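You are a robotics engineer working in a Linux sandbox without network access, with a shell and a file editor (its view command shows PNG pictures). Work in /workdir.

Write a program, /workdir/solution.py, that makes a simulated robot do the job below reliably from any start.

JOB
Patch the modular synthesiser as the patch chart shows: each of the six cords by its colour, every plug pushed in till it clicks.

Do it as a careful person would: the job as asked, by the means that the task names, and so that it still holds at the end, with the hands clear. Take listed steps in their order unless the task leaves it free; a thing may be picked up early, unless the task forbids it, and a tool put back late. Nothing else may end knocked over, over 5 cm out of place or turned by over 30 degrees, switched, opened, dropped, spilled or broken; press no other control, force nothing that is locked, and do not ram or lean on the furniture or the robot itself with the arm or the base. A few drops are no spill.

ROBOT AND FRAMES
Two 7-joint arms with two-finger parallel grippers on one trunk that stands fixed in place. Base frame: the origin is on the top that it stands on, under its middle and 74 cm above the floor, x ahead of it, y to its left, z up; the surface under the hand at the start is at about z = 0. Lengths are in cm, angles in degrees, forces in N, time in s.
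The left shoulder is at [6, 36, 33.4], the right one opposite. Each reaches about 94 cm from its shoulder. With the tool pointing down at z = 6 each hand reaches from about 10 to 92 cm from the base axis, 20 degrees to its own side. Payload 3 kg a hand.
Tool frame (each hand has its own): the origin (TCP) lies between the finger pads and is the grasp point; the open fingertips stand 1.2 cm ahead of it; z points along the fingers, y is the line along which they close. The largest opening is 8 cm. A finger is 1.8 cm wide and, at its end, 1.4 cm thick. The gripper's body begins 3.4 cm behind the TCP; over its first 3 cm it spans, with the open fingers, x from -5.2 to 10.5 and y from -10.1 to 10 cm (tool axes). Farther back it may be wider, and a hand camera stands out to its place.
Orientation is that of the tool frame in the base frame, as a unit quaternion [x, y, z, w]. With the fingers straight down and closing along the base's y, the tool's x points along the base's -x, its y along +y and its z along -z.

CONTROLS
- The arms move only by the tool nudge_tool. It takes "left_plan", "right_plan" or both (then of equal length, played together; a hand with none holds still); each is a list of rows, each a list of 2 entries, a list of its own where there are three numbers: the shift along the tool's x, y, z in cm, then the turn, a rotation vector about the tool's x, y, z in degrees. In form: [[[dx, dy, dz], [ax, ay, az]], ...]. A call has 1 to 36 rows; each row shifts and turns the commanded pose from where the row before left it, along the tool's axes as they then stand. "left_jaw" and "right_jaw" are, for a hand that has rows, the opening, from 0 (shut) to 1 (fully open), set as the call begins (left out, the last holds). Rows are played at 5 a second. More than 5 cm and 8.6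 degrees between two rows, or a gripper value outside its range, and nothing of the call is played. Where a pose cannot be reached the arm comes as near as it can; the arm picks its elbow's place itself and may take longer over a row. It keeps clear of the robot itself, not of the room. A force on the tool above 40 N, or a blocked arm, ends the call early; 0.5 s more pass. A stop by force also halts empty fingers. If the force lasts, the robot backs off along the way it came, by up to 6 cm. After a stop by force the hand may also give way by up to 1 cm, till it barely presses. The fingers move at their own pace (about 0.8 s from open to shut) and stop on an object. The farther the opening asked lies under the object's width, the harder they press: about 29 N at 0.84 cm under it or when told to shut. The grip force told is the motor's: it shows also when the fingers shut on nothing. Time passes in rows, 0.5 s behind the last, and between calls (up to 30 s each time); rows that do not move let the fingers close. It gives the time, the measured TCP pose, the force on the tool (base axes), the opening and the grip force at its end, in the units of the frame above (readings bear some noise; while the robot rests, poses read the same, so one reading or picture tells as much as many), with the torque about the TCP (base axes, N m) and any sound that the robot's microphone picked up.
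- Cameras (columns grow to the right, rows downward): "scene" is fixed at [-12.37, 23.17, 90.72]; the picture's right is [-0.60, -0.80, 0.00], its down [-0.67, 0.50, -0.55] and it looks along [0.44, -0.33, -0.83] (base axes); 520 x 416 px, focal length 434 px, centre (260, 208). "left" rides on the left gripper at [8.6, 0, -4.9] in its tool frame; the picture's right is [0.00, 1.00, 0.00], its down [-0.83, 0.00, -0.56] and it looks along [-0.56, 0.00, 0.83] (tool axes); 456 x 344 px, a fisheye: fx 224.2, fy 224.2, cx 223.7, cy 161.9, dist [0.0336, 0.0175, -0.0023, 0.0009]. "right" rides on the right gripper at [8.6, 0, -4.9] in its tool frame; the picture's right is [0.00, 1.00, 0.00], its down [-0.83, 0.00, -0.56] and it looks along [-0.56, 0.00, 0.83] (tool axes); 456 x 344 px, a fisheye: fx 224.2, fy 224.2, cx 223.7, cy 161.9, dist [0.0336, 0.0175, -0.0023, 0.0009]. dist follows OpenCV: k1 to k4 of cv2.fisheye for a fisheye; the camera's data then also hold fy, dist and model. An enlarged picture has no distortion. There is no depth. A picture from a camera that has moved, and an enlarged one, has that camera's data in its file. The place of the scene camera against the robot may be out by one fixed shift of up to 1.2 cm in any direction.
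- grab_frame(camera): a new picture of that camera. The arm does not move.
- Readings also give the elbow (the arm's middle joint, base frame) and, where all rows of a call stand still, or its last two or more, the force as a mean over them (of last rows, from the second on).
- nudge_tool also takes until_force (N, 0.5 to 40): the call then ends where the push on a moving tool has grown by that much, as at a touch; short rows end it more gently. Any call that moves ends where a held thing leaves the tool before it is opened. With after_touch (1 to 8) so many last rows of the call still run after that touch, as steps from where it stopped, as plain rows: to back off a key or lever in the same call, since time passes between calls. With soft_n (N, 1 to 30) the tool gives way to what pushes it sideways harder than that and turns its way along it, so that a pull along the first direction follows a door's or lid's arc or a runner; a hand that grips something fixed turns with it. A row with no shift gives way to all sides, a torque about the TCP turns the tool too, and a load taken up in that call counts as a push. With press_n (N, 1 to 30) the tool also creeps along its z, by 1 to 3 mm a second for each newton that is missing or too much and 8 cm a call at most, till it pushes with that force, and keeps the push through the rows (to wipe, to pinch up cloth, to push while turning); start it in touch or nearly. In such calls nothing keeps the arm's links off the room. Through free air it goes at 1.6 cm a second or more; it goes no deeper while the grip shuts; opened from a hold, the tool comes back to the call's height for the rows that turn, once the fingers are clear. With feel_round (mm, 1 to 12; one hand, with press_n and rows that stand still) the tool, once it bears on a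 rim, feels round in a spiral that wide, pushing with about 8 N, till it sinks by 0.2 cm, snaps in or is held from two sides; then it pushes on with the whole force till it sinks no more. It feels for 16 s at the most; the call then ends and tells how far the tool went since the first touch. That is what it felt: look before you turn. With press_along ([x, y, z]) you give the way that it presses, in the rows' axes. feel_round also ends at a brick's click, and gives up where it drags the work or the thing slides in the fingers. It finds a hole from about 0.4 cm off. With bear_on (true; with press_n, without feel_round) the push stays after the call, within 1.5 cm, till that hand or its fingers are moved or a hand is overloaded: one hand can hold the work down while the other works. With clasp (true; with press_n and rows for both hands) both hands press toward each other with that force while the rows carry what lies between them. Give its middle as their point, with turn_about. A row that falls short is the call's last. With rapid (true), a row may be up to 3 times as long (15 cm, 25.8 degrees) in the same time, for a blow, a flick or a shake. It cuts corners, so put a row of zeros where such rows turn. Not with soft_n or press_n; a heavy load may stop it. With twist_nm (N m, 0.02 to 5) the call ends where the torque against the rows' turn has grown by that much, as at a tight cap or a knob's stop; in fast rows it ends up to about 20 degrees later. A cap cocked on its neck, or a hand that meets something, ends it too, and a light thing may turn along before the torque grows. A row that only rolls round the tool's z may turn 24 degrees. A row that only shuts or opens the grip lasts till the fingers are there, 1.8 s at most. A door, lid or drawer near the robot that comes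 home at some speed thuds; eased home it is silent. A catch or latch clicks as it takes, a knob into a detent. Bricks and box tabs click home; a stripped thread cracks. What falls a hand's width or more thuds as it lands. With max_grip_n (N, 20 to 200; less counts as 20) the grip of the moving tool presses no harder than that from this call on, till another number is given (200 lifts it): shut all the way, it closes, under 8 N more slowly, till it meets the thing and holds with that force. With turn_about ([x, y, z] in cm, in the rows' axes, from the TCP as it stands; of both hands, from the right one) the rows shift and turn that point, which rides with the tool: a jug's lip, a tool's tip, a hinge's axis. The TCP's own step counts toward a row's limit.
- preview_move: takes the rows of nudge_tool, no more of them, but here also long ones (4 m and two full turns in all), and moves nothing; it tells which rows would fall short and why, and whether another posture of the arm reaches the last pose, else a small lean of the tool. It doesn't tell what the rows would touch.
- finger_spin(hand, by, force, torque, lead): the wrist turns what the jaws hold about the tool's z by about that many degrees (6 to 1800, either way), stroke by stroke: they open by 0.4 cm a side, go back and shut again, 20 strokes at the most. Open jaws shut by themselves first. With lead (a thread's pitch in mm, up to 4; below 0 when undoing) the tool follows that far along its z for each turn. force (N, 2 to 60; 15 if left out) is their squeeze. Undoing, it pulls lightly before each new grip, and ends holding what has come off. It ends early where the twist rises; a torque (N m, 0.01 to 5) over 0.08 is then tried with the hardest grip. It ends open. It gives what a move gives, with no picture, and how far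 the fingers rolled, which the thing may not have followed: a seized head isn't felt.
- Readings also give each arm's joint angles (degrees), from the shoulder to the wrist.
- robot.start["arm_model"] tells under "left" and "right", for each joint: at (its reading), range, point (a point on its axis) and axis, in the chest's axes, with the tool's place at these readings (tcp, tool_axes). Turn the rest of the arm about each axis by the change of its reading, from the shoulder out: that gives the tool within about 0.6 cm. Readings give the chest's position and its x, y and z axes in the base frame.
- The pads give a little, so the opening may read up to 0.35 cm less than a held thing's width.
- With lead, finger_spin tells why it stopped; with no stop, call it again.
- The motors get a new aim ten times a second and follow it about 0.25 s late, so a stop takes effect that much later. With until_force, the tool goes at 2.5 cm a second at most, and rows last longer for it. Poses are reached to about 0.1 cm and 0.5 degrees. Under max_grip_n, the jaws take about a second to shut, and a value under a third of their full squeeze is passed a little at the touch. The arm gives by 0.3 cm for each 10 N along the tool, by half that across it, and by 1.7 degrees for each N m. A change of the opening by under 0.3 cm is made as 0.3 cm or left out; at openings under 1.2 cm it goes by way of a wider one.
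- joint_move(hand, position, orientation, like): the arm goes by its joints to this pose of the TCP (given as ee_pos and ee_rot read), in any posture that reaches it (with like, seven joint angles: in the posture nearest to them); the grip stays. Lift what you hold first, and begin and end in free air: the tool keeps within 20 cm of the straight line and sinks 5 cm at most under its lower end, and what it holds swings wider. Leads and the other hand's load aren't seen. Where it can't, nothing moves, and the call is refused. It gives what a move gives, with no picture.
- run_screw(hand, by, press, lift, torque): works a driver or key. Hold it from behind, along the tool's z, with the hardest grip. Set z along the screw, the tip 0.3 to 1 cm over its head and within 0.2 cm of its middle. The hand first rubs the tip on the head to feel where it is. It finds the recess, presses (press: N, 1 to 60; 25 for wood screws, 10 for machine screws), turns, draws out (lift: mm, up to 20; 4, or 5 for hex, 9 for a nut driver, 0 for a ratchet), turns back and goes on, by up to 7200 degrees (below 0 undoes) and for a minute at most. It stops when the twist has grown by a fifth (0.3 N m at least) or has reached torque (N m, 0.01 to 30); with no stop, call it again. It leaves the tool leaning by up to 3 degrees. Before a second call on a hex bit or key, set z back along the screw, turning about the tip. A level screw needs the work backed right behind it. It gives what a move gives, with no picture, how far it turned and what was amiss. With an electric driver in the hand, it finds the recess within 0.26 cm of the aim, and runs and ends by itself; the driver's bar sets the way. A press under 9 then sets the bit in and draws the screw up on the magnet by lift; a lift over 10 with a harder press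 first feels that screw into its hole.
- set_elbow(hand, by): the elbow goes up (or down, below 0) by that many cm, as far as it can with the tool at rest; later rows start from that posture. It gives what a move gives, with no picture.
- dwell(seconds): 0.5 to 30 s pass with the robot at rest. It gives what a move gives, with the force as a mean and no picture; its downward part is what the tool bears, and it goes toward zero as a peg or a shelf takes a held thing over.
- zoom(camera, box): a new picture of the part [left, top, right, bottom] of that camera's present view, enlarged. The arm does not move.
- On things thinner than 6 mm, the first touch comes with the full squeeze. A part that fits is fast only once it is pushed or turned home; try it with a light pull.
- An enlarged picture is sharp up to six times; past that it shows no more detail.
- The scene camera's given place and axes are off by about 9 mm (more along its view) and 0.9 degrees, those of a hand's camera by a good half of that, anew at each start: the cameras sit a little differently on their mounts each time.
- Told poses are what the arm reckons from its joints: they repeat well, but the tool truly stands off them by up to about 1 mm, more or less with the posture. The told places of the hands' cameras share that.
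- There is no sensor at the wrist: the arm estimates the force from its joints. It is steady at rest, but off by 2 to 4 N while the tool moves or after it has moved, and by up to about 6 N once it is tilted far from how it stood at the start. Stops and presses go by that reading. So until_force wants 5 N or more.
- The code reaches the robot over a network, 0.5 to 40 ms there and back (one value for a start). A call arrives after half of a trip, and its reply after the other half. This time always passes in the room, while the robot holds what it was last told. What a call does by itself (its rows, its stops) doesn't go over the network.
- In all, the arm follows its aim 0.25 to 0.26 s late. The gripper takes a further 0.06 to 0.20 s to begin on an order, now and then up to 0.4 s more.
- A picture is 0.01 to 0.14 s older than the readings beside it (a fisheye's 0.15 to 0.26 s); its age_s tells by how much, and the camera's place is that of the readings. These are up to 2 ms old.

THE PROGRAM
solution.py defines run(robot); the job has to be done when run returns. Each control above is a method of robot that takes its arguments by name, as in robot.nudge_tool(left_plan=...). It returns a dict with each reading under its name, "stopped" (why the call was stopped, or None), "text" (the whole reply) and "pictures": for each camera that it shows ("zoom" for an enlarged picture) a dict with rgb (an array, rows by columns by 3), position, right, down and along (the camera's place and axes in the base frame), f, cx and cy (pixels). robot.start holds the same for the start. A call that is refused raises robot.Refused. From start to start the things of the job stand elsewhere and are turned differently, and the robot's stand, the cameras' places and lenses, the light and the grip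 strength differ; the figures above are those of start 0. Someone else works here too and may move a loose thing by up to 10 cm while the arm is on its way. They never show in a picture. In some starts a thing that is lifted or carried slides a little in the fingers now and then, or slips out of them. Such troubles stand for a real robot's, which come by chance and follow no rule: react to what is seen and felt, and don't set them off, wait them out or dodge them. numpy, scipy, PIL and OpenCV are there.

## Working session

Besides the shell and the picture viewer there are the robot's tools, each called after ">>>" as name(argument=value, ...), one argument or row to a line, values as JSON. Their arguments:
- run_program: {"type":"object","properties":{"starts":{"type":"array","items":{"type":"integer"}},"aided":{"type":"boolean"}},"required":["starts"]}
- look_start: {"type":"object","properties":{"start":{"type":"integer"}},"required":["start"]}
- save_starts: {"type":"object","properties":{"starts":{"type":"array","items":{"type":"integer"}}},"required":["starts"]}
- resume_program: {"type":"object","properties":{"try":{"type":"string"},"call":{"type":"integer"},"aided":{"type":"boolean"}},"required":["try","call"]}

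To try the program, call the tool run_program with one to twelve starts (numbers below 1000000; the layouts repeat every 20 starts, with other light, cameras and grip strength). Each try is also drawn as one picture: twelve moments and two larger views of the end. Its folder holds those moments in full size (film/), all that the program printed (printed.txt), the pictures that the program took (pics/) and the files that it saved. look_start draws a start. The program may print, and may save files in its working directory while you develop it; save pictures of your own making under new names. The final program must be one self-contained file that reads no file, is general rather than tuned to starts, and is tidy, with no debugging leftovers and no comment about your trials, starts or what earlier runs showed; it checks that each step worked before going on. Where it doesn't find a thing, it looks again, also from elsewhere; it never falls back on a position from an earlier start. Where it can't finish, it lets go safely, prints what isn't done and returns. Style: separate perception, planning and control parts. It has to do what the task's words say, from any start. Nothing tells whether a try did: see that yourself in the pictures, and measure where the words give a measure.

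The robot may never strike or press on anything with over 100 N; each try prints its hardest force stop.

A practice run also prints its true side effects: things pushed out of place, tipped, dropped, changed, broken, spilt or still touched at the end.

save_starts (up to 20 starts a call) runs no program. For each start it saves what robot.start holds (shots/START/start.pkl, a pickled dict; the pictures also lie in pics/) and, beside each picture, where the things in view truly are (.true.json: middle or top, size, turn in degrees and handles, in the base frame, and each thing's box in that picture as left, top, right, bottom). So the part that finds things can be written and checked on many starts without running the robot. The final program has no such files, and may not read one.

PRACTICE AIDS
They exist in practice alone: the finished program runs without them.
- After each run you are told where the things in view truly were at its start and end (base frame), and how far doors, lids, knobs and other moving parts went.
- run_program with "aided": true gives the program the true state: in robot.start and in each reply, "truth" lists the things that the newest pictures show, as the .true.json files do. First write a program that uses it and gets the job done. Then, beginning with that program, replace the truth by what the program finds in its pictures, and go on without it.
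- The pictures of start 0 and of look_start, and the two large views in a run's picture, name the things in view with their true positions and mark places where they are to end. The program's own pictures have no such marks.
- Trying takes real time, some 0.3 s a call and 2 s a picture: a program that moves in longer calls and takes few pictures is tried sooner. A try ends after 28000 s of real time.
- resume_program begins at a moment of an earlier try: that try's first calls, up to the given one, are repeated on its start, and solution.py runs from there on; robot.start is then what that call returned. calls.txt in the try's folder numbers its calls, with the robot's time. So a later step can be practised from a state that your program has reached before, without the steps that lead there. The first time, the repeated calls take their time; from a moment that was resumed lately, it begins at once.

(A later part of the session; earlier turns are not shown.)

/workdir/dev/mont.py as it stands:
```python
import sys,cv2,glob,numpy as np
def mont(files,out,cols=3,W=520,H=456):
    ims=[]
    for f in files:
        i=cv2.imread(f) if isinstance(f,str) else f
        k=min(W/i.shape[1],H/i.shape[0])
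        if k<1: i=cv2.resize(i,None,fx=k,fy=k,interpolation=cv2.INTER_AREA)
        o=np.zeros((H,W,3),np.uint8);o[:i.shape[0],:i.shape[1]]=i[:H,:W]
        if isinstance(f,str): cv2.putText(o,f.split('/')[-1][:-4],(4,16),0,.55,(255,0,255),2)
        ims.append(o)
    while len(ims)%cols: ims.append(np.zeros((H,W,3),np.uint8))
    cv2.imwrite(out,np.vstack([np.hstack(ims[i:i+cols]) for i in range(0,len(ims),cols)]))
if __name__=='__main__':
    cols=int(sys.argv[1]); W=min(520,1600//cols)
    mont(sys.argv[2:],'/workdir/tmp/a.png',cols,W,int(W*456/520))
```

```bash
cd /workdir; cat dev/src/20_see.py
```

```text
# ======================================================================================
# Perception
# ======================================================================================


def told_pose(picture):
    return frame(np.asarray(picture["position"], float), picture["along"], np.asarray(picture["right"], float))


class View:
    """A picture with its camera model."""

    def __init__(self, picture, pose=None, cast=0.0):
        self.picture, self.rgb, self.cast = picture, np.asarray(picture["rgb"]), cast
        self.pose = told_pose(picture) if pose is None else pose
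        self.eye = origin(self.pose)
        self.focal = np.array([picture["f"], picture.get("fy", picture["f"])])
        self.centre = np.array([picture["cx"], picture["cy"]]) - 0.5
        self.distortion = picture["dist"] if picture.get("model") == "fisheye" else None

    def placed(self, pose):
        """The same picture with the camera taken to stand elsewhere."""
        return View(self.picture, pose, self.cast)

    def project(self, points):
        local = (points - self.eye) @ self.pose[:3, :3]
        if self.distortion is None:
            return self.centre + self.focal * local[..., :2] / np.maximum(local[..., 2:], 1e-3)
        angle = np.arctan2(length(local[..., :2]), local[..., 2])[..., None]
        bent = angle * np.polyval(np.r_[self.distortion[::-1], 1], angle ** 2)
        return self.centre + self.focal * bent * unit(local[..., :2])

    def sample(self, image, points):
        """An image's values where points show in it; NaN outside."""
        return sample_pixels(image, self.project(points))


def sample_pixels(image, pixels):
    flat = np.clip(pixels.reshape(-1, 2), -10, 5000).astype(np.float32)
    padded = np.pad(flat, ((0, 1024 - len(flat) % 1024), (0, 0))).reshape(-1, 1024, 2)
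    values = cv2.remap(np.asarray(image, np.float32), padded, None, cv2.INTER_LINEAR, borderValue=(np.nan,) * 4)
    return values.reshape((-1,) + image.shape[2:])[:len(flat)].reshape(pixels.shape[:-1] + image.shape[2:])


def plane(pose, xs, ys):
    """A raster of points in the xy plane of a pose."""
    x, y = np.meshgrid(xs, ys, indexing="ij")
    return carry(pose, np.stack([x, y, np.zeros_like(x)], -1))


def chroma(rgb):
    """Two colour coordinates that don't change with brightness; a colour cast only shifts them."""
    red, green, blue = np.moveaxis(np.log(np.asarray(rgb, np.float32) + 12), -1, 0)
    return np.stack([(red - green) / 2 ** 0.5, (red + green - 2 * blue) / 6 ** 0.5], -1)


def likeness(views, points, colours):
    """For each row of points, the best correlation of a view's colours there with the given ones."""
    wanted = chroma(colours) - chroma(colours).mean(0)
    scores = []
    for view, image in views:
        seen = view.sample(image, points)
        known = np.isfinite(seen)
        seen = np.nan_to_num(seen)
        seen = (seen - seen.sum(-2, keepdims=True) / np.maximum(known.sum(-2, keepdims=True), 1)) * known
        spread = np.sqrt(((seen ** 2).sum((-1, -2)) + 0.01 * len(wanted)) * (wanted ** 2).sum())
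        scores.append((seen * wanted).sum((-1, -2)) / spread)
    return np.max(scores, 0)


def find_pattern(views, points, colours, stand, xs, ys):
    """Where a flat colour pattern stands on the table, and how well it fits; `stand` lifts and tilts it."""
    images = [(view, chroma(cv2.GaussianBlur(view.rgb, (0, 0), 0.8))) for view in views]
    places = np.stack(grid(xs, ys, np.arange(-32, 33, 4.0)), 1)
    for size in (1.0, 0.4, 0.15, 0):
        poses = shift(places[:, 0], places[:, 1]) @ turn("z", places[:, 2]) @ stand
        scores = np.concatenate([likeness(images, carry(part, points), colours)
                                 for part in np.array_split(poses, len(poses) // 4000 + 1)])
        places = places[scores.argmax()] + size * np.stack(grid(*[np.linspace(-1.5, 1.5, 7)] * 3), 1) * [1, 1, 2]
    return poses[scores.argmax()], scores.max()


def find_panel(views):
    """The panel's rough pose from the colours of its modules."""
    module, side, x = grid(np.arange(6), (-2.6, 2.6), (-6.9, -3.0, 3.0, 6.9))
    points = np.stack([x, MODULE_MIDDLES[module] + side, 0 * x], 1)
    colours = np.array(MODULE_COLOURS)[module]
    rim_x, rim_module = grid((-11.5, 11.5), np.arange(1, 5))
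    rim = np.stack([rim_x, MODULE_MIDDLES[rim_module], np.full(len(rim_x), -PANEL_HEIGHT)], 1)
    pose, score = find_pattern(views, np.r_[points, rim], np.r_[colours, [(200, 170, 120)] * len(rim)],
                               shift(z=PANEL_HEIGHT), np.arange(15, 55, 1.5), np.arange(-45, 45, 1.5))
    log('panel', origin(pose), heading(pose[:3, 0]), score)  #DBG
    return pose if score > 0.75 else None


def chart_patches():
    """Points on the chart's module headers, its legend and the bare paper, with their colours."""
    points, colours = [], []
    for middle, colour in zip(MODULE_MIDDLES[1:5], MODULE_COLOURS[1:5]):
        points += [(CHART_HEADER + up, middle + side, 0) for side in (-2.9, 0, 2.9) for up in (-0.6, 0.6)]
        colours += [colour] * 6
    for row, colour in enumerate(CORD_COLOURS.values()):
        points += [(LEGEND_TOP - row * LEGEND_STEP + up, LEGEND_SIDE + side, 0) for side in (-2.8, 2.8) for up in (-0.4, 0.4)]
        colours += [colour] * 4
    bare = [(x, y, 0) for x in (2, 7, 12, 28) for y in (-18, -9, 0, 10)]
    return np.array(points + bare, float), np.array(colours + [(220, 220, 220)] * len(bare))


def find_chart(views):
    """The chart's rough pose."""
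    pose, score = find_pattern(views, *chart_patches(), turn("y", -CHART_SLOPE),
                               np.arange(36, 72, 1.0), np.arange(-50, 50, 1.5))
    log('chart', origin(pose), heading(pose[:3, 0]), score)  #DBG
    return pose if score > 0.6 else None


def disc(radius, cell):
    """A smoothing kernel in the shape of a disc."""
    span = np.arange(-int(radius / cell) - 1, int(radius / cell) + 2) * cell
    kernel = np.clip((radius - np.hypot(*np.meshgrid(span, span))) / cell + 0.5, 0, 1)
    return (kernel / kernel.sum()).astype(np.float32)


def peak(image):
    """The place of an image's highest value, finer than a pixel; None if it lies on the border."""
    row, column = np.unravel_index(np.argmax(image), image.shape)
    if not (0 < row < image.shape[0] - 1 and 0 < column < image.shape[1] - 1):
        return None
    lines = np.array([image[row - 1:row + 2, column], image[row, column - 1:column + 2]])
    return np.array([row, column]) + (lines[:, 0] - lines[:, 2]) / (2 * lines @ [1, -2, 1] - 1e-9)


def hole_map(view, points, cell):
    """How much each point of a raster looks like the dark mouth of a jack."""
    light = np.log(view.sample(view.rgb.max(2), points) + 15)
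    unseen = ndimage.maximum_filter(np.isnan(light), int(0.9 / cell))
    light = np.nan_to_num(light, nan=4.0)
    mouth = cv2.filter2D(light, -1, disc(0.9 * HOLE_RADIUS, cell))
    reach = 1.7 * HOLE_RADIUS / cell
    blurred = cv2.GaussianBlur(light, (0, 0), 0.08 / cell)
    ring = [ndimage.shift(blurred, reach * np.array([np.cos(a), np.sin(a)]), order=0, mode="nearest")
            for a in np.arange(12) * np.pi / 6]
    return np.where(unseen, 0, np.min(ring, 0) - mouth), np.where(unseen, -9, -mouth)


def align_jacks(view, panel):
    """Where on the panel's plane the jacks seem to lie in a view whose camera is only roughly known."""
    cell, xs, ys = 0.08, np.arange(-12, 6, 0.08), np.arange(-26, 26, 0.08)
    holes = ndimage.maximum_filter(hole_map(view, plane(panel, xs, ys), cell)[0].clip(0, 0.5), 7)
    holes = cv2.GaussianBlur(holes, (0, 0), 1.5)
    x, y, yaw, scale = grid(np.arange(-3, 3.1, 0.25), np.arange(-3, 3.1, 0.25), np.arange(-4, 4.1, 1), (0.96, 0.98, 1, 1.02, 1.04))
    points = carry(shift(x, y) @ turn("z", yaw), JACK_POINTS) * scale[:, None, None]
    scores = np.nan_to_num(sample_pixels(holes, (points[..., 1::-1] - [ys[0], xs[0]]) / cell)).sum(1)
    return points[scores.argmax()]


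def find_holes(view, panel, guesses, reach):
    """The pixel of the jack mouth near each guess (panel frame), or NaN where none shows."""
    cell = 0.025
    span = np.arange(-reach - 0.6, reach + 0.6, cell)
    inner = np.abs(span) <= reach
    pixels = np.full((len(guesses), 2), np.nan)
    for k, guess in enumerate(guesses):
        holes, darkness = hole_map(view, plane(panel @ at(guess), span, span), cell)
        holes, darkness = holes[inner][:, inner], darkness[inner][:, inner]
        if holes.max() > 0.2:
            place = peak(np.where(ndimage.maximum_filter(holes, 7) == holes.max(), darkness, -9))
            if place is not None:
                pixels[k] = view.project(carry(panel @ at(guess), np.r_[span[inner][0] + place * cell, 0]))
    return pixels


def hole_misses(view, panel, pixels):
    """How far, in cm across the line of sight, the jacks stand from the pixels where they were found."""
    points = carry(panel, JACK_POINTS)
    misses = (view.project(points) - pixels) / view.focal * length(points - view.eye)[:, None]
    return misses[np.isfinite(misses[:, 0])]


def refine_panel(view, panel, jack, taken):
    """The panel's pose, shifted to fit the open jacks round the given one; also whether that one shows."""
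    wanted = np.array([name not in taken and length(JACKS[name] - JACKS[jack]) < 8 for name in JACKS])
    pixels = np.full((len(JACKS), 2), np.nan)
    pixels[wanted] = find_holes(view, panel, JACK_POINTS[wanted], 0.35)

    def misses(numbers):
        return np.r_[hole_misses(view, panel @ at(numbers), pixels).ravel() / 0.015, numbers / 0.3]

    numbers = optimize.least_squares(misses, np.zeros(3), loss="soft_l1", x_scale=0.1).x
    agree = length(hole_misses(view, panel @ at(numbers), pixels)) < 0.05
    names = [name for name, pixel in zip(JACKS, pixels) if np.isfinite(pixel[0])]
    log('   holes', numbers.round(3).tolist(), dict(zip(names, (10 * length(hole_misses(view, panel @ at(numbers), pixels))).round(2).tolist())))  #DBG
    return panel @ at(numbers), jack in np.array(names)[agree]


def calibrate(views, panel):
    """From views of the jacks by one hand: the camera's correction and the panel's pose; None if they disagree."""
    guesses, reach, numbers = [align_jacks(view, panel) for view in views], 0.5, np.zeros(9)

    def unpack(numbers):
        correction = tweak(numbers)
        return [view.placed(view.pose @ correction) for view in views], panel @ shift(*numbers[6:8]) @ turn("z", numbers[8])

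    def misses(numbers, found):
        placed, pose = unpack(numbers)
        return np.concatenate([hole_misses(view, pose, pixels).ravel() for view, pixels in zip(placed, found)])

    for scale in (0.1, 0.02):
        placed, pose = unpack(numbers)
        found = [find_holes(view, pose, guess, reach) for view, guess in zip(placed, guesses)]
        numbers = optimize.least_squares(lambda n: np.r_[misses(n, found), n[:6] * 0.01], numbers,
                                         loss="cauchy", f_scale=scale, x_scale=0.1).x
        guesses, reach = [JACK_POINTS] * len(views), 0.25
    rest = length(misses(numbers, found).reshape(-1, 2))
    log('calibrate', numbers.round(3).tolist(), len(rest), np.percentile(rest, [50, 90]) * 10, origin(unpack(numbers)[1]))  #DBG
    return (tweak(numbers), unpack(numbers)[1]) if (rest < 0.08).sum() >= 5 * len(views) else None


def refine_chart(view, chart):
    """The chart's pose that best lays its colour patches on a close view."""
    points, colours = chart_patches()
    for blur in (5, 2):
        image = [(view, chroma(cv2.GaussianBlur(view.rgb, (0, 0), blur)))]

        def misfit(numbers):
            slid = numbers * [1, 1, 1, 2, 2, 2]
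            return 1e-3 * numbers[3:5] @ numbers[3:5] - likeness(image, carry(chart @ tweak(slid), points), colours)

        start = np.r_[np.zeros((1, 6)), np.eye(6) * blur / 4]
        fit = optimize.minimize(misfit, np.zeros(6), method="Nelder-Mead", options=dict(initial_simplex=start, xatol=0.02))
        chart = chart @ tweak(fit.x * [1, 1, 1, 2, 2, 2])
    return chart, -fit.fun


def read_chart(view, chart):
    """The two jacks that the chart's diagram marks in each colour; None if it can't be read."""
    cell = 0.08
    span = np.arange(-0.96, 1, cell)
    legend = [np.nanmedian(chroma(view.sample(view.rgb, plane(
        chart @ shift(LEGEND_TOP - row * LEGEND_STEP, LEGEND_SIDE), (-0.3, 0, 0.3), (-2.9, -2.7, 2.7, 2.9)))), (0, 1))
        for row in range(len(CORD_COLOURS))]
    paper = np.nanmedian(chroma(view.sample(view.rgb, plane(chart, (14, 19, 23), np.arange(-19, 19)))), (0, 1))
    legend = np.array(legend) - paper
    patch = {colour: [] for colour in CORD_COLOURS}
    for name, (row, side, _) in JACKS.items():
        tint = chroma(view.sample(view.rgb, plane(chart @ shift(CHART_ROWS[row], side), span, span))) - paper
        shares = tint @ legend.T / (legend ** 2).sum(1)
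        kinds = np.where(shares.max(2) > 0.4, (unit(tint) @ unit(legend).T).argmax(2), -1)
        cover = [cv2.filter2D((kinds == k).astype(np.float32), -1, disc(0.4, cell))[5:-5, 5:-5].max() for k in range(len(legend))]
        if max(cover) > 0.75:
            patch[list(CORD_COLOURS)[np.argmax(cover)]].append(name)
        log('  dot', name, np.array(cover)) if 0.5 < max(cover) < 0.9 else 0  #DBG
    return patch if all(len(names) == 2 for names in patch.values()) else None


def colour_cast(view, points):
    """How the camera tints things, judged by the wood at the given points of the table."""
    seen = chroma(view.sample(view.rgb, points)).reshape(-1, 2) - chroma(WOOD)
    seen = seen[length(seen) < 0.3]
    return np.median(seen, 0) if len(seen) > 50 else np.zeros(2)


def stretch_distance(points, ends):
    """How far points lie from the line between two ends."""
    first, last = np.array(ends, np.float32)
    share = np.clip((points - first) @ (last - first) / length(last - first) ** 2, 0, 1)
    return length(points - first - share[..., None] * (last - first))


def tint(view, colour):
    """For each pixel, how surely it has a cord's colour, from 0 to 1."""
    rgb = cv2.GaussianBlur(view.rgb, (0, 0), 0.8)
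    seen = chroma(rgb) - view.cast
    others = [paint for name, paint in CORD_PAINTS.items() if name != colour] + [BACKGROUND]
    rival = np.min([stretch_distance(seen, paint) for paint in others], 0)
    return np.clip(0.5 + 6 * (rival - stretch_distance(seen, CORD_PAINTS[colour])), 0, 1) * (rgb.max(2) > 22)


def plug_template():
    """Points round a lying plug (plug frame) and how much each should have the plug's colour."""
    parts = [(np.linspace(-2.6, -0.2, 7), (-0.42, 0, 0.42), 1.0), ((-3.1, -3.5, -3.9, -4.4), (0,), 0.3),
             (np.linspace(-2.6, -0.2, 5), (-0.95, 0.95), -0.5), ((0.35, 0.7, 1.1), (-0.4, 0, 0.4), -0.6),
             ((-3.3, -3.8), (-0.62, 0.62), -0.2)]
    points, weights = [], []
    for zs, ys, weight in parts:
        z, y = grid(zs, ys)
        points.append(np.stack([0 * z, y, z], 1))
        weights.append(np.full(len(z), weight / len(z)))
    return np.concatenate(points), np.concatenate(weights)


def find_plugs(view, image, points):
    """Poses of up to two plugs lying at raster points, best first; `image` is the view's tint for their colour."""
    ring = 0.35 * np.array([(0, 0, 0), (1, 0, 0), (-1, 0, 0), (0, 1, 0), (0, -1, 0)])
    points = points[view.sample(image, points[:, None] + ring).mean(1) > 0.65]
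    points = points[::len(points) // 1500 + 1]
    if not len(points):
        return at(points)
    template, weights = plug_template()
    lying = turn("z", np.arange(0, 360, 7.5)) @ LYING @ shift(z=BARREL_LENGTH / 2)
    scores = np.nan_to_num(view.sample(image, points[:, None, None] + carry(lying, template))) @ weights
    plugs = []
    while scores.max() > 0.8 and len(plugs) < 2:
        place, way = np.unravel_index(scores.argmax(), scores.shape)
        plugs.append(at(points[place]) @ lying[way])
        log('   plug', origin(plugs[-1]), heading(plugs[-1][:3, 2]).round(), scores.max().round(2))  #DBG
        local = carry(inverse(plugs[-1]), points)
        scores[(abs(local[:, 1]) < 1.0) & (abs(local[:, 2] + 2) < 3.2)] = 0
    return np.reshape(plugs, (-1, 4, 4))


def find_cord(view, image, points):
    """Poses along a thin cord lying at raster points, each with its z axis along the cord."""
    points = points[view.sample(image, points) > 0.55]
    if len(points) < 30:
        return np.zeros((0, 4, 4))
    tree, poses = cKDTree(points), []
    for point in points[np.unique(np.floor(points[:, :2] / 1.5), axis=0, return_index=True)[1]]:
        near = points[tree.query_ball_point(point, 1.6)]
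        spreads, axes = np.linalg.eigh(np.cov(near[:, :2].T)) if len(near) > 8 else (np.zeros(2), None)
        if spreads[1] > 0.55 and spreads[0] < 0.06:
            poses.append(frame(near.mean(0), np.r_[axes[:, 1], 0], UP))
    return np.reshape(poses, (-1, 4, 4))


def find_marks(view, image, points, width):
    """The raster points that lie amid a patch of the colour of at least that width."""
    points = points[view.sample(image, points) > 0.55]
    ring = carry(turn("z", np.arange(0, 360, 45)), (width / 2, 0, 0))
    return at(points[(view.sample(image, points[:, None] + ring) > 0.5).all(1)])


# Poses of what shows of a cord: its plugs, straight pieces, all points on it, and the points on its thick parts.
Seen = namedtuple("Seen", "plugs pieces marks blobs")
UNSEEN = Seen(*np.zeros((4, 0, 4, 4)))


def look_for_cord(view, colour, points):
    """What a view shows of a cord at raster points that lie as high as a plug's axis."""
    image, low = tint(view, colour), points - (BARREL_RADIUS - CORD_RADIUS) * UP
    return Seen(find_plugs(view, image, points), find_cord(view, image, low),
                find_marks(view, image, low, 0.12), find_marks(view, image, points, 0.6))


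def cord_under_fingers(view, tool):
    """Whether a cord shows where the open fingers are to come down."""
    x, y, side = grid(np.linspace(-0.9, 0.9, 7), np.linspace(1.0, 2.5, 8), (-1, 1))
    points = carry(tool, np.stack([x, side * y, 0 * x + 1.1], 1))
    return any((view.sample(tint(view, colour), points) > 0.6).mean() > 0.04 for colour in CORD_COLOURS)


def inspect_jack(view, panel, jack, colour):
    """How much of the place over a jack has a plug's colour, and whether the jack's hole shows."""
    barrel = np.stack(grid((-0.3, 0.3), (-0.3, 0.3), np.linspace(0.4, 3, 7)), 1)
    cover = np.nan_to_num(view.sample(tint(view, colour), carry(panel, JACKS[jack] + barrel))).mean()
    return cover, np.isfinite(find_holes(view, panel, JACKS[jack][None], 0.25)).all()


def plug_outline(plug, eye):
    """Points on the outline of a plug's barrel and sleeve as seen from an eye, and the outward direction at each."""
    x, y, z = carry(inverse(plug), eye)
    facing, half = np.arctan2(y, x), np.arccos(min(BARREL_RADIUS / np.hypot(x, y), 1))
    hidden = max(z + BARREL_LENGTH, 0) / np.hypot(x, y) * BARREL_RADIUS
    depths = np.r_[np.linspace(0.1, BARREL_LENGTH - 0.12, 16), BARREL_LENGTH + np.linspace(0.15, SLEEVE_LENGTH - 0.1, 6)]
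    depths = depths[(depths < BARREL_LENGTH) | (depths > BARREL_LENGTH + max(hidden, 0.5 * abs(z) / np.hypot(x, y)))]
    angle, depth = grid(facing + half * np.array([-1, 1]), depths)
    along = np.tile(UP, (len(angle), 1))
    for end, face_shows in ((0.0, z > 0), (BARREL_LENGTH, z < -BARREL_LENGTH)):
        arc = np.linspace(-1.25, 1.25, 14) if end == 0 else np.r_[np.linspace(-1.3, -0.7, 6), np.linspace(0.7, 1.3, 6)]
        rim = facing + np.pi * face_shows + arc
        angle, depth = np.r_[angle, rim], np.r_[depth, np.full(len(rim), end)]
        along = np.r_[along, np.stack([-np.sin(rim), np.cos(rim), 0 * rim], 1)]
    radius = np.where(depth > BARREL_LENGTH, np.interp(depth - BARREL_LENGTH, (0, SLEEVE_LENGTH), SLEEVE_RADII), BARREL_RADIUS)
    points = np.stack([radius * np.cos(angle), radius * np.sin(angle), -depth], 1)
    outward = unit(np.cross(along, points - (x, y, z)))
    return points, outward * np.sign((outward * (points + UP * BARREL_LENGTH / 2)).sum(1))[:, None]


def behind_fingers(points, eye, opening):
    """Whether the fingers touch or hide points, all in the tool frame."""
    ray = points[:, None] + unit(eye - points)[:, None] * np.linspace(0, 4, 21)[:, None]
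    return ((abs(ray[..., 0]) < 1.05) & (ray[..., 2] < 1.3) & (abs(ray[..., 1]) > opening / 2 - 0.06)).any(1)


def visible_outline(view, plug, opening):
    points, outward = plug_outline(plug, view.eye)
    keep = slice(None) if opening is None else ~behind_fingers(carry(plug, points), view.eye, opening)
    return points[keep], outward[keep]


def match_outline(views, images, plug, spread, opening):
    """The change of a plug's pose, by random search, that best puts its colour inside its outline and not outside."""
    rng, numbers = np.random.default_rng(0), np.zeros(5)
    for reach, band in ((1.3, 0.28), (0.6, 0.2), (0.3, 0.12)):
        tries = numbers + reach * spread * rng.normal(size=(1200, 5))
        poses = plug @ at(tries[:, :3]) @ spin(np.c_[tries[:, 3:], np.zeros(len(tries))])
        scores = -0.4 * ((tries / spread) ** 2).sum(1)
        for view, image in zip(views, images):
            points, outward = visible_outline(view, plug @ tweak(np.r_[numbers, 0]), opening)
            soft = cv2.GaussianBlur(image, (0, 0), 0.4 * band * view.focal[0] / length(origin(plug) - view.eye))
            inside, outside = (view.sample(soft, carry(poses, points + side * band * outward)) for side in (-0.8, 1))
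            scores += np.nan_to_num(inside - outside).sum(1)
        numbers = tries[np.argsort(-scores)[:12]].mean(0)
    return numbers


def trace_outline(view, image, plug, reach, opening):
    """Outline points (plug frame), the pixels of the edges found near them, those edges' normals and weights."""
    points, outward = visible_outline(view, plug, opening)
    pixels = view.project(carry(plug, points))
    normals = unit(view.project(carry(plug, points + 0.01 * outward)) - pixels)
    scale = view.focal[0] / length(origin(plug) - view.eye)
    band = max(6, int(0.3 * scale))
    steps = np.arange(-int(2 * reach * scale) - band - 4, int(2 * reach * scale) + band + 5) / 2
    lines = pixels[:, None] + normals[:, None] * steps[:, None]
    rgb = np.sqrt(sample_pixels(cv2.GaussianBlur(view.rgb.astype(np.float32), (0, 0), 1.0), lines))
    slope = np.nan_to_num(length(np.gradient(rgb, axis=1))) * 2
    share = ndimage.uniform_filter1d(np.nan_to_num(sample_pixels(image, lines)), band, axis=1)
    inside, outside = np.roll(share, band // 2 + 2, 1), np.roll(share, -band // 2 - 2, 1)
    crest = slope >= ndimage.maximum_filter1d(slope, 5, axis=1)
    merit = crest * np.sqrt(slope) * (0.15 + inside) * (1.15 - outside) * (1 - 0.4 * (steps / steps[-1]) ** 2)
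    best = merit[:, band:-band].argmax(1) + band
    rows = np.arange(len(points))
    around = best[:, None] + np.arange(-3, 4)
    mass = np.maximum(slope[rows[:, None], around] - 0.6 * slope[rows, best][:, None], 0) + 1e-9
    found = pixels + normals * ((mass * steps[around]).sum(1) / mass.sum(1))[:, None]
    return points, found, normals / scale, np.clip(merit[rows, best] / 0.4, 0, 1) ** 2


def fit_plug(views, colour, plug, spread, opening=None, foreign=()):
    """The plug's pose that best explains its outline, and the share of the outline that agrees.

    `spread` tells how far each of the five numbers of the pose may be off. With an `opening` all is in the frame of
    the tool that holds the plug. The views numbered in `foreign` share an unknown small shift of their camera.
    """
    images = [tint(view, colour).astype(np.float32) for view in views]
    numbers = np.r_[match_outline(views, images, plug, np.array(spread), opening), 0, 0, 0]
    log('   rough', numbers[:5])  #DBG
    spread = np.r_[spread, 0.1, 0.1, 0.1]

    def unpack(numbers):
        placed = [view.placed(view.pose @ at(numbers[5:])) if k in foreign else view for k, view in enumerate(views)]
        return placed, plug @ tweak(np.r_[numbers[:5], 0])

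    def misses(numbers, traces):
        placed, pose = unpack(numbers)
        return np.concatenate([((view.project(carry(pose, points)) - found) * normals).sum(1)
                               for view, (points, found, normals, _) in zip(placed, traces)])

    for reach in np.geomspace(0.22, 0.08, 4):
        placed, pose = unpack(numbers)
        traces = [trace_outline(view, image, pose, reach, opening) for view, image in zip(placed, images)]
        weights = np.concatenate([trace[3] for trace in traces])
        for _ in range(4):
            now = misses(numbers, traces)
            slopes = np.stack([misses(numbers + 1e-3 * step, traces) - now for step in np.eye(8)], 1) / 1e-3
            trust = weights / (1 + (now / (0.45 * reach)) ** 2) ** 2 / (0.4 * reach) ** 2
            normal = slopes.T @ (slopes * trust[:, None]) + np.diag(spread ** -2.0)
            numbers = numbers - np.linalg.solve(normal, slopes.T @ (trust * now) + numbers / spread ** 2)
    good = (abs(misses(numbers, traces)) < 0.055) & (weights > 0.3)
    fit_plug.last = (unpack(numbers), traces, good)  #DBG
    log('   fit', numbers, 'good', good.mean().round(2), len(good), 'sd', np.sqrt(np.diag(np.linalg.inv(normal)))[:5])  #DBG
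    return unpack(numbers)[1], good.mean() if len(good) else 0.0
```

```bash
cd /workdir; cp -r dev/src dev/src_024; python3 dev/seq.py 024 | cut -c1-1500
```

```text
60 (Rc0/3) gR1+ gR2+ (Rb1/1) oR2+ oR2+ rR3+ rR4+ yR2+ yR3+ bR2+ bR3+ pR1/0/2 R+ pR1+ CHECK0.67
61 (Rc0/6) gR1/8/1+ (Rb11/4) !siitw UNP ~pop (Rb2/2) gR0/6/1+ (Rb4/3) !siitw gR2+ (Rc0/3) <40N> oR2/5/2 R+ oR2/0/2+ (Rc4/3) R rR0+ rR3+ yR2+ yR3 !tlhhl yR1 !tlhhl yR2+ (Lc1/5) bR2+ bR1/0/2+ (Rb1/1) (Rb0/0) (Rb0/2) (Rb0/2) pR2/13/0+ (Rb1/15) (Lb3/15) (Rb1/14) (Rb1/15) CHECK0.83 (Lb2/15) (Rb1/14) (Rb4/15) (Rb3/14) (Rb4/14) UNP ~pop (Rb1/1) !~ pR5/14/0 !~ pR2/13/0+ (Lb4/16) (Lb1/14) !~ (Rb5/14) CHECK0.87 (Rb1/16) (Rb1/14) (Rb1/14) (Rb1/14) (Rb2/14) UNP <142N> !tlhhl UNP ~pop (Rb2/1) pR0/14/0-+ UNP ~pop pR2/14/0+ UNP ~pop CHECK0.74
62 (Lb5/3) R gL3+ gR1+ (Lb1/1) oL0+ (Lb1/0) oR2+ (Lc1/3) rL1 R+ rL3+ (Lb3/1) yL4+ yL1+ (Lc1/5) bL2+ bL2+ T pR2+ pL2+ CHECK0.79
63 (Rc0/2) gR0+ gR1 !tlhhl UNP ~pop gR1+ gR1+ (Rb1/2) oR0 !tlhhl oR0+ oR1+ (Lc3/7) rL1+ UNP ~pop rR2+ (Lb1/2) rR3+ yR2+ yR3+ bR1+ bR3+ pR2/1/2+ pR2+ CHECK0.82
64 (Rc0/2) gR1+ gR1+ (Rc0/2) oR1 R+ oR2+ rR2+ (Rb2/0) !siitw (Rb4/1) !siitw (Rb9/0) !siitw (Rb10/1) !siitw rR11 !siitw UNP ~pop rR1+ rL1+ yR2+ yR2+ bR2+ bR3+ (Rb1/1) pR0/1/2 R+ pR2+ CHECK0.65
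66 (Lc2/9) gR4 !nfwft gR1 !siitw gR5+ UNP ~pop gL2/5/1+ UNP ~pop gR1/7/0 !tlhhl gR2/6/0+ (Lb4/4) oR1/6/0+ (Lb2/4) UNP ~pop (Rb4/3) !siitw (Rb4/8) (Rb2/2) oR2/6/0 !~ oR5 !~ rR2+ (Rb1/0) rR1+ (Rb2/8) (Rb0/4) yR2+ (Rb1/0) yR2+ (Rb2/4) (Rb1/1) bR1+ bR2+ pR3+ (Lb2/4) pR3+ CHECK0.93 gR3+ (Lb1/4) oR1+ oR1+ T ~pop CHECK0.08{'AMPLIFIER INPUT'} !Lftcncc UNP ~pop oR2+ oR2+ CHECK0.91
67 (Lc5/9) ~thud gL1/1/2+ UNP ~pop gR3+ (Lb1/5) R <44N> !tlaws T T T T T !Gcachtl T T gR2+ (Rc2/8) (Rc2/6) oR0+ UNP ~pop oR3 !tpsbi oR1+ UNP ~pop (Rb2/7) !~ (Rc1/5) !~ (Rc2/7) !~ (Rb4/5) !trhfs (Rc5/9) R rR1 !siitw rR5+ (Rb1/0) rR2+ yR2+ yR1+ (Rb1/2) bR0 !tpko2 bR3 !tlhhl bR1+ bL3+ pR2+ pR2+ CHECK0.88 oR2+ T (Lb2/2) oR2+ T CHECK0.58
68 (Rc1/1) gR0+ gR1+ (Rc2/1) oR0+ oR1+ (Lc2/6) rL1+ rR3+ (Rc1/2) yR0+ yR2+ (Rb1/1) bR0+ bR2+ (Rb1/1) pR1/1/2 R+ (Rb0/0) pR2+ CHECK0.87
69 (Rc0/1) gR0+ gR1+ (Rc0/1) oR1+ oR1+ rR2+ rR3+ yR2+ yR1+ bR3+ bR3+ pR1 R+ UNP ~pop pR1 R+ pR4+ CHECK0.55
71 (Rc2/1) (Rc0/4) gR1+ gR1+ (Rc1/3) oR1+ (Rb1/0) oR0+ (Rc1/1) rR2+ (Rb4/1) !siitw (Rb3/1) !siitw (Rb7/1) rR1+ yR2+ (Rb2/1) UNP ~pop (Rc1/10) ~thud !~ yR2+ yR2 !tlhhl yR1+ T bR2+ bR2+ pR1+ pR1+ CHECK0.67
74 (Rc3/8) gR2+ gR1+ (Lc3/8) oL1+ oR2+ (Lc1/3) rL1/6/0+ UNP ~pop (Lb2/2) rL2/6/0 R+ (Lb3/3) rL4+ (Rb3/5) (Rc0/5) yL4+ (Lb7/3) (Lb1/2) (Rb4/4) (Rb3/9) (Rb4/4) !siitw UNP ~pop bL3 <40N>+ bL4 ~thud+ pR1+ pL2+ CHECK0.84 (Lc2/4) !siitw yL2 !tpsbi yL0+ UNP ~pop yL2+ UNP T ~pop T R yL2+ T T ~pop ~thud, thud UNP yL2+ UNP ~pop T !Gctinpt yL1+ UNP ~pop CHECK0.88 yL3+ (Lb2/1) yL2+ CHECK0.89
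78 (Rc0/8) gR1+ gR1+ (Lb3/3) oR1+ oR1+ (Rb4/1) rR2+ (Rb3/1) rR3+ yR3+ yR2+ bR2+ bR4+ !nhcti !nhcti !nhcti !nhcti !nhcti !nhcti !nhcti !nhcti !nhcti CHECK0.72 !nhcti !nhcti !nhcti !nhcti !nhcti !nhcti !nhcti !nhcti !nhcti !nhcti !nhcti !nhcti CHECK0.72{'KEYS PITCH'} !nhcti !nhcti !nhcti !nhcti !nhcti !nhcti !nhcti !nhcti !nhcti !nhcti !nhcti !nhcti CHECK0.57
```

```bash
cd /workdir; cat dev/lg.sh; cat dev/seq.py | head -40; for s in 63 66 67 69; do echo "== $s"; grep -n "UNPLUG" runs/024_start$s/log.txt | cut -c1-100; done
```

```text
#!/bin/bash
# lg.sh RUN START FROM TO [width]
sed -n "$3,$4p" /workdir/runs/$1_start$2/log.txt | grep -vE "^   (plug|rough|plan|  try|restage)|dwell" | sed -E "s/np.float64//g; s/ +/ /g; s/\[ /[/g; s/nudge_tool/N/; s/joint_move/J/; s/stopped.*passed its limit/PASSED/; s/\(the readings.*//; s/([0-9]\.[0-9]{2})[0-9]+/\1/g" | cut -c1-${5:-190}
import re,glob,sys,numpy as np
for d in sorted(glob.glob('/workdir/runs/%s_*'%sys.argv[1]),key=lambda d:int(d.split('start')[-1])):
    if len(sys.argv)>2 and d.split('start')[-1] not in sys.argv[2:]: continue
    out=[];picks={};tries=[]
    for l in open(d+'/log.txt'):
        s=l.split()
        if not s: continue
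        if s[0]=='plan': picks[s[1]]=float(s[3]); cur=s[1]
        if s[0]=='try': tries.append((cur,float(s[s.index('landing')+1]),float(s[s.index('insertion')+1]),float(s[s.index('handover')+1])))
        if s[0]=='PLAN':
            t=min((t for t in tries if t[0]==s[3]),key=lambda t:abs(sum(t[1:])+picks[s[3]]-float(s[2])))
            out.append(f"{s[1][0]}{s[3][0].upper()}{picks[s[3]]:.0f}"+(f"/{t[1]:.0f}/{t[2]:.0f}" if t[1]>5 or t[2]>2 else '')); tries=[]
        if s[0]=='restage': i=s.index('costs'); rs=f"({s[1][0].upper()}{'b' if s[3]=='None' else 'c'}{float(s[i+2]):.0f}/{float(s[i+3]):.0f})"
        if s[0]=='RESTAGE': out.append(rs)
        if s[0]=='MISHAP': out.append('!'+''.join(w[0] for w in (s[4:9] if s[1]=='The' else s[1:8])))
        if s[0]=='REFUSED' and out and out[-1]!='R': out.append('R')
        if s[0]=='TUG': out.append('T')
        if s[0]=='UNPLUG': out.append('UNP')
        if s[0]=='RESULT': out[-1]+='+' if 'True' in s else '-'
        if s[0]=='CHECK': out.append('CHECK%s%s'%(min(map(float,re.findall(r'\d\.\d+',l))),l[l.index('}')+2:].strip().replace('set()','')))
        m=re.search(r'limit at (\d+) N',l)
        if m and s[0].startswith('t='): out.append(f'<{m.group(1)}N>')
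        m=re.search(r"heard: ([^']*)",l)
        if m and m.group(1)!='snap': out.append('~'+m.group(1))
    print(d.split('start')[-1],' '.join(out).replace('!idnlw','!~'))
== 63
214:UNPLUG green WOBBLE SINE
728:UNPLUG red OSCILLATOR PITCH
== 66
256:UNPLUG green WOBBLE SINE
361:UNPLUG green WOBBLE SINE
665:UNPLUG orange FILTER OUT
1972:UNPLUG orange FILTER OUT
== 67
183:UNPLUG green FILTER SWEEP
564:UNPLUG orange FILTER OUT
715:UNPLUG orange FILTER OUT
== 69
970:UNPLUG purple AMPLIFIER LEVEL
```

```bash
cd /workdir; show(){ sed -n "$2,$3p" runs/024_start$1/log.txt | grep -E "PLAN|RESULT|shot.*spot|known|plan |MISHAP|UNPLUG|restage|RESTAGE|   plug" | sed -E "s/np.float64//g; s/ +/ /g; s/\[ /[/g" | awk '{ if ($1=="known") {print substr($0,1,330)} else print substr($0,1,140)}'; }; echo 63; show 63 640 728 | tail -14; echo 66; show 66 150 361 | grep -v "^ plug"| tail -32
```

```text
63
 shot v099_spot_left
 plug [31.24 12.79 0.6 ] 150.0 1.23
 plug [27.16 9.21 0.6 ] -75.0 1.3
 plug [23.36 8.21 0.6 ] -75.0 1.3
 plug [41.13 11.07 0.6 ] -68.0 1.21
 plug [44.73 12.87 0.6 ] -68.0 1.17
 known {'red': ([([31.2, 12.8], 150)], 10, 132, 31), 'yellow': ([([27.2, 9.2], -75), ([23.4, 8.2], -75)], 31, 411, 95), 'blue': ([([41.1, 11.1], -68), ([44.7, 12.9], -68)], 30, 287, 63), 'green': ([], 0, 10, 0), 'orange': ([], 7, 0, 0), 'purple': ([([42.5, -47.0], 105), ([38.5, -47.6], 105)], 30, 341, 79)}
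 plan right pick inf crowd 0.0 lean 0.0 limit 4.0
 plan left pick inf crowd 0.0 lean 0.0 limit 4.0
 plan right pick inf crowd 0.0 lean 0.0 limit 12.0
 plan left pick inf crowd 0.0 lean 0.0 limit 12.0
 plan right pick inf crowd 0.0 lean 0.0 limit 12.0
 plan left pick inf crowd 0.0 lean 0.0 limit 12.0
UNPLUG red OSCILLATOR PITCH
66
MISHAP The green cord something is in the way of the fingers 229.3
 shot v025_spot_right
 known {'red': ([([26.3, 18.2], -83), ([22.3, 17.4], -90)], 27, 346, 63), 'yellow': ([([34.1, 18.0], -98), ([30.3, 19.0], -98)], 25, 413, 93), 'blue': ([([43.5, 21.9], -53), ([46.6, 23.8], -60)], 27, 296, 49), 'green': ([([41.8, -35.6], -83)], 10, 146, 32), 'orange': ([([31.9, -33.6], 98), ([27.9, -34.0], 98)], 27, 445, 101), 'p
 plan right pick 4.8 crowd 4.1 lean 0.0 limit 8.5
 plan left pick 7.7 crowd 4.1 lean 8.0 limit 8.5
PLAN green 12.4 right WOBBLE SINE 244.9 (array([14.58, -8.98, 0.6 ]), (170.0))
 RESULT green WOBBLE SINE left True 340.2
 shot v035_spot_right
 known {'red': ([([26.3, 18.2], -83), ([22.3, 17.4], -90)], 27, 346, 63), 'yellow': ([([34.1, 18.0], -98), ([30.3, 19.0], -98)], 25, 413, 93), 'blue': ([([43.5, 21.9], -53), ([46.6, 23.8], -60)], 27, 296, 49), 'green': ([([17.9, -7.1], 112), ([23.5, -21.6], -120)], 14, 165, 36), 'orange': ([([31.9, -33.6], 98), ([27.9, -34.0], 9
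 plan right pick inf crowd 0.0 lean 0.0 limit 4.0
 plan left pick inf crowd 0.0 lean 0.0 limit 4.0
 plan right pick inf crowd 0.0 lean 0.0 limit 12.0
 plan left pick inf crowd 0.0 lean 0.0 limit 12.0
 plan right pick inf crowd 0.0 lean 0.0 limit 12.0
 plan left pick inf crowd 0.0 lean 0.0 limit 12.0
UNPLUG green WOBBLE SINE
 shot v037_spot_left
 known {'red': ([([26.3, 18.2], -83), ([22.3, 17.4], -90)], 24, 317, 63), 'yellow': ([([34.1, 18.0], -98), ([30.3, 19.0], -98)], 23, 375, 93), 'blue': ([([43.5, 21.9], -53), ([46.6, 23.8], -60)], 30, 262, 49), 'green': ([([39.2, 42.7], 135)], 25, 292, 36), 'orange': ([([31.9, -33.6], 98), ([27.9, -34.0], 98)], 27, 445, 101), 'pu
 plan right pick inf crowd 0.0 lean 0.0 limit 4.0
 plan left pick 1.5 crowd 0.0 lean 0.0 limit 4.0
PLAN green 8.9 left WOBBLE SINE 413.4 (array([36.48, -35.74, 0.6 ]), (-80.0))
 RESULT green WOBBLE SINE right True 505.1
 shot v047_spot_right
 known {'red': ([([26.3, 18.2], -83), ([22.3, 17.4], -90)], 24, 317, 63), 'yellow': ([([34.1, 18.0], -98), ([30.3, 19.0], -98)], 23, 375, 93), 'blue': ([([43.5, 21.9], -53), ([46.6, 23.8], -60)], 30, 262, 49), 'green': ([([35.7, -32.5], -22)], 5, 142, 37), 'orange': ([([27.9, -34.0], 98), ([31.7, -33.4], 98)], 26, 429, 93), 'pur
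 plan right pick inf crowd 0.0 lean 0.0 limit 4.0
 plan left pick inf crowd 0.0 lean 0.0 limit 4.0
 plan right pick inf crowd 0.0 lean 0.0 limit 12.0
 plan left pick inf crowd 0.0 lean 0.0 limit 12.0
 plan right pick inf crowd 0.0 lean 0.0 limit 12.0
 plan left pick inf crowd 0.0 lean 0.0 limit 12.0
UNPLUG green WOBBLE SINE
```

```bash
cd /workdir; cat dev/show.py; cat dev/dl.py; grep -E "^PLAN (green|red)" runs/024_start63/log.txt | cut -c1-130; grep -E "^panel" runs/024_start6[3679]/log.txt | cut -c1-100; python3 dev/show.py 3 runs/024_start63/v099_spot_left.pkl runs/024_start66/v035_spot_right.pkl runs/024_start66/v047_spot_right.pkl
```

```text
import sys,pickle,cv2,numpy as np
sys.path.insert(0,'/workdir/dev')
from mont import mont
cols=int(sys.argv[1]); ims=[]
for f in sys.argv[2:]:
    if f.endswith('.pkl'):
        i=np.ascontiguousarray(pickle.load(open(f,'rb'))['picture']['rgb'][:,:,::-1])
        cv2.putText(i,f.split('start')[-1][:-4],(4,20),0,.7,(255,0,255),2)
    else: i=cv2.imread(f)
    ims.append(i)
W=min(520,1600//cols); H=max(int(i.shape[0]*min(1,W/i.shape[1])) for i in ims)
mont(ims,'/workdir/tmp/a.png',cols,W,H)
import sys;sys.path.insert(0,'/workdir/dev')
from sol import *
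import sol,glob
from mont import mont
sol.log=print
def rec(f): return pickle.load(open(f,'rb'))
def lv(f):
    r=rec(f); v=View(r['picture'],r['pose']); v.rec=r; v.name=f.split('/')[-2][4:]+'/'+f.split('/')[-1][:-4]; return v
def lvs(pat): return [lv(f) for f in sorted(glob.glob('/workdir/runs/'+pat))]
def u8(a): return np.ascontiguousarray(np.nan_to_num(a).clip(0,255).astype(np.uint8)[...,::-1]) if a.ndim==3 else cv2.cvtColor(np.nan_to_num(a*255).clip(0,255).astype(np.uint8),cv2.COLOR_GRAY2BGR)
def out(ims,cols,W=None):
    W=W or min(max(i.shape[1] for i in ims),1600//cols); H=max(int(i.shape[0]*min(1,W/i.shape[1])) for i in ims); mont(ims,'/workdir/tmp/a.png',cols,W,H)
def things(v):
    t=v.rec['truth']; return (t['things'] if isinstance(t,dict) else t) or []
def draw_fit(crop=None):
    (placed,pose),traces,good=fit_plug.last; k=0; ims=[]
    for v,(P,F,N,W) in zip(placed,traces):
        o=u8(v.rgb.astype(float)); px=v.project(carry(pose,P)); tip=v.project(carry(pose,[[0,0,1.2],[0,0,0]]))
        z=1
        if crop: 
            c=v.project(carry(pose,[0,0,-1.])); h=crop*v.focal[0]/length(origin(pose)-v.eye); z=200/h
            o=cv2.warpAffine(o,np.array([[z,0,200-z*c[0]],[0,z,200-z*c[1]]]),(400,400),flags=cv2.INTER_CUBIC); px,F,tip=[(a-c)*z+200 for a in (px,F,tip)]
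        for a,b in zip(px,F):
            cv2.circle(o,tuple((a*8).astype(int)),10,(255,255,255),-1,cv2.LINE_AA,3); cv2.circle(o,tuple((b*8).astype(int)),8,(0,255,0) if good[k] else (255,0,255),-1,cv2.LINE_AA,3); k+=1
        cv2.circle(o,tuple((tip[0]*8).astype(int)),16,(0,0,255),-1,cv2.LINE_AA,3)
        ims.append(o)
    return ims
PLAN green 4.2 right WOBBLE SINE 115.5 (array([ 49.58, -42.77,   0.6 ]), np.float64(-50.0))
PLAN green 3.0 right FILTER SWEEP 217.7 
PLAN green 6.0 right FILTER SWEEP 353.4 (array([ 47.65, -43.87,   0.6 ]), np.float64(-50.0))
PLAN green 3.3 right WOBBLE SINE 460.1 
PLAN red 2.8 left OSCILLATOR PITCH 978.6 (array([32.21, 15.92,  0.6 ]), np.float64(90.0))
PLAN red 7.2 right OSCILLATOR PITCH 1138.5 (array([32.21, 15.92,  0.6 ]), np.float64(90.0))
PLAN red 4.8 right KEYS PITCH 1294.5 
runs/024_start63/log.txt:panel [ 33.58 -17.12   5.  ] 0.20000000000000018 0.9268240119424478
runs/024_start66/log.txt:panel [33.08 -6.    5.  ] 0.25 0.9163609917518517
runs/024_start67/log.txt:panel [33.08 -6.38  5.  ] -1.0 0.920660716272745
runs/024_start69/log.txt:panel [ 33.72 -17.3    5.  ] -0.10000000000000003 0.9282057357127113
```

View /workdir/tmp/a.png

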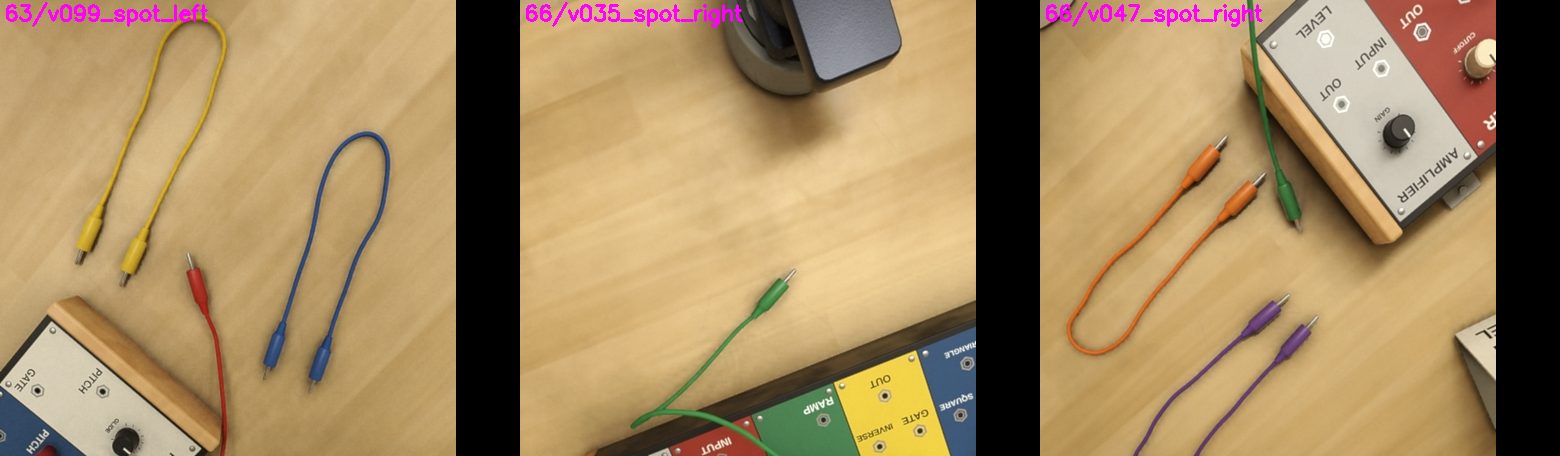

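```bash
cd /workdir; grep -nE "^(PLAN|RESTAGE|panel)" runs/024_start78/log.txt | cut -c1-120 | sed -E "s/np.float64//g; s/ +/ /g"; grep -n "shot.*spot" runs/024_start78/log.txt | awk '{printf "%s%s ", $1, $3}' | cut -c1-900; echo; grep -E "known" runs/024_start78/log.txt | sed -E "s/.*'purple': //" | uniq -c | head -20
```

```text
7:panel [33.78 -7.3 5. ] 0.3 0.9137381906754327
70:RESTAGE green 55.4
95:PLAN green 3.0 right FILTER SWEEP 115.8 (array([ 50.64, -30.95, 0.6 ]), (-40.0))
173:PLAN green 2.8 right WOBBLE SINE 235.1 
243:RESTAGE orange 318.2
277:PLAN orange 2.7 right AMPLIFIER INPUT 387.2 (array([ 54.81, -30.53, 0.6 ]), (-20.0))
350:PLAN orange 3.2 right FILTER OUT 493.9 
426:RESTAGE red 584.2
460:PLAN red 4.9 right KEYS PITCH 650.7 (array([39.44, 31.41, 0.6 ]), (70.0))
537:RESTAGE red 752.0
570:PLAN red 4.5 right OSCILLATOR PITCH 804.1 
644:PLAN yellow 4.7 right KEYS GATE 895.5 (array([32.63, 31.92, 0.6 ]), (80.0))
723:PLAN yellow 3.5 right ENVELOPE GATE 1004.7 
798:PLAN blue 3.7 right OSCILLATOR TRIANGLE 1098.0 (array([36.67, 25.73, 0.6 ]), (70.0))
874:PLAN blue 5.8 right FILTER INPUT 1205.6 
9:v003_spot_left 15:v004_spot_left 21:v005_spot_right 27:v006_spot_right 61:v016_spot_right 87:v019_spot_right 165:v029_spot_right 237:v039_spot_right 269:v042_spot_left 343:v052_spot_right 417:v062_spot_left 452:v065_spot_right 527:v075_spot_left 560:v078_spot_right 635:v088_spot_left 715:v098_spot_left 791:v108_spot_left 869:v118_spot_left 943:v128_spot_right 958:v129_spot_right 972:v130_spot_right 986:v131_spot_right 1002:v132_spot_right 1016:v133_spot_right 1030:v134_spot_right 1045:v135_spot_right 1059:v136_spot_right 1089:v141_spot_right 1104:v142_spot_right 1120:v143_spot_right 1135:v144_spot_right 1150:v145_spot_right 1164:v146_spot_right 1179:v147_spot_right 1193:v148_spot_right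 1208:v149_spot_right 1223:v150_spot_right 1237:v151_spot_right 1252:v152_spot_right 1299:v158_spot_right 1313:v159_spot_right 1327:v160_spot_right 1341:v161_spot_right 1356:v162_spot_right 1371:v163_spot

      2 ([], 0, 0, 0)}
      1 ([], 0, 17, 0)}
      1 ([([44.9, -36.8], 75), ([41.3, -36.6], 75)], 34, 409, 81)}
      1 ([([44.9, -36.8], 75), ([41.3, -36.6], 75)], 31, 377, 81)}
      1 ([([40.9, -36.8], 75), ([44.9, -36.8], 75)], 30, 298, 54)}
      1 ([([48.2, -20.0], -68), ([45.8, -26.1], -75)], 38, 513, 85)}
      2 ([([48.2, -20.0], -68), ([45.8, -26.1], -75)], 32, 377, 74)}
      2 ([([48.1, -20.2], -68), ([45.6, -26.3], -83)], 36, 455, 72)}
      7 ([([45.8, -25.9], -75), ([48.2, -20.0], -68)], 30, 389, 73)}
      1 ([([48.1, -20.0], -68), ([45.6, -26.1], -83)], 9, 266, 79)}
      1 ([([48.2, -20.1], -68), ([45.8, -26.2], -75)], 21, 332, 75)}
      1 ([([48.1, -19.9], -68), ([45.6, -26.0], -83)], 18, 327, 81)}
      1 ([([48.1, -20.0], -68), ([45.8, -26.1], -75)], 21, 337, 77)}
      1 ([([48.3, -20.1], -68), ([45.9, -26.2], -75)], 21, 341, 77)}
      1 ([([48.1, -19.9], -68), ([45.5, -26.0], -83)], 20, 336, 76)}
      1 ([([48.1, -20.1], -68), ([45.6, -26.2], -83)], 21, 340, 78)}
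      1 ([([48.2, -20.1], -68), ([45.8, -26.2], -75)], 21, 345, 71)}
      1 ([([48.1, -20.0], -68), ([45.6, -26.1], -83)], 18, 328, 79)}
      1 ([([48.2, -20.0], -68), ([45.6, -26.3], -83)], 21, 336, 77)}
      1 ([([48.2, -20.1], -68), ([45.9, -26.2], -75)], 19, 340, 76)}
```

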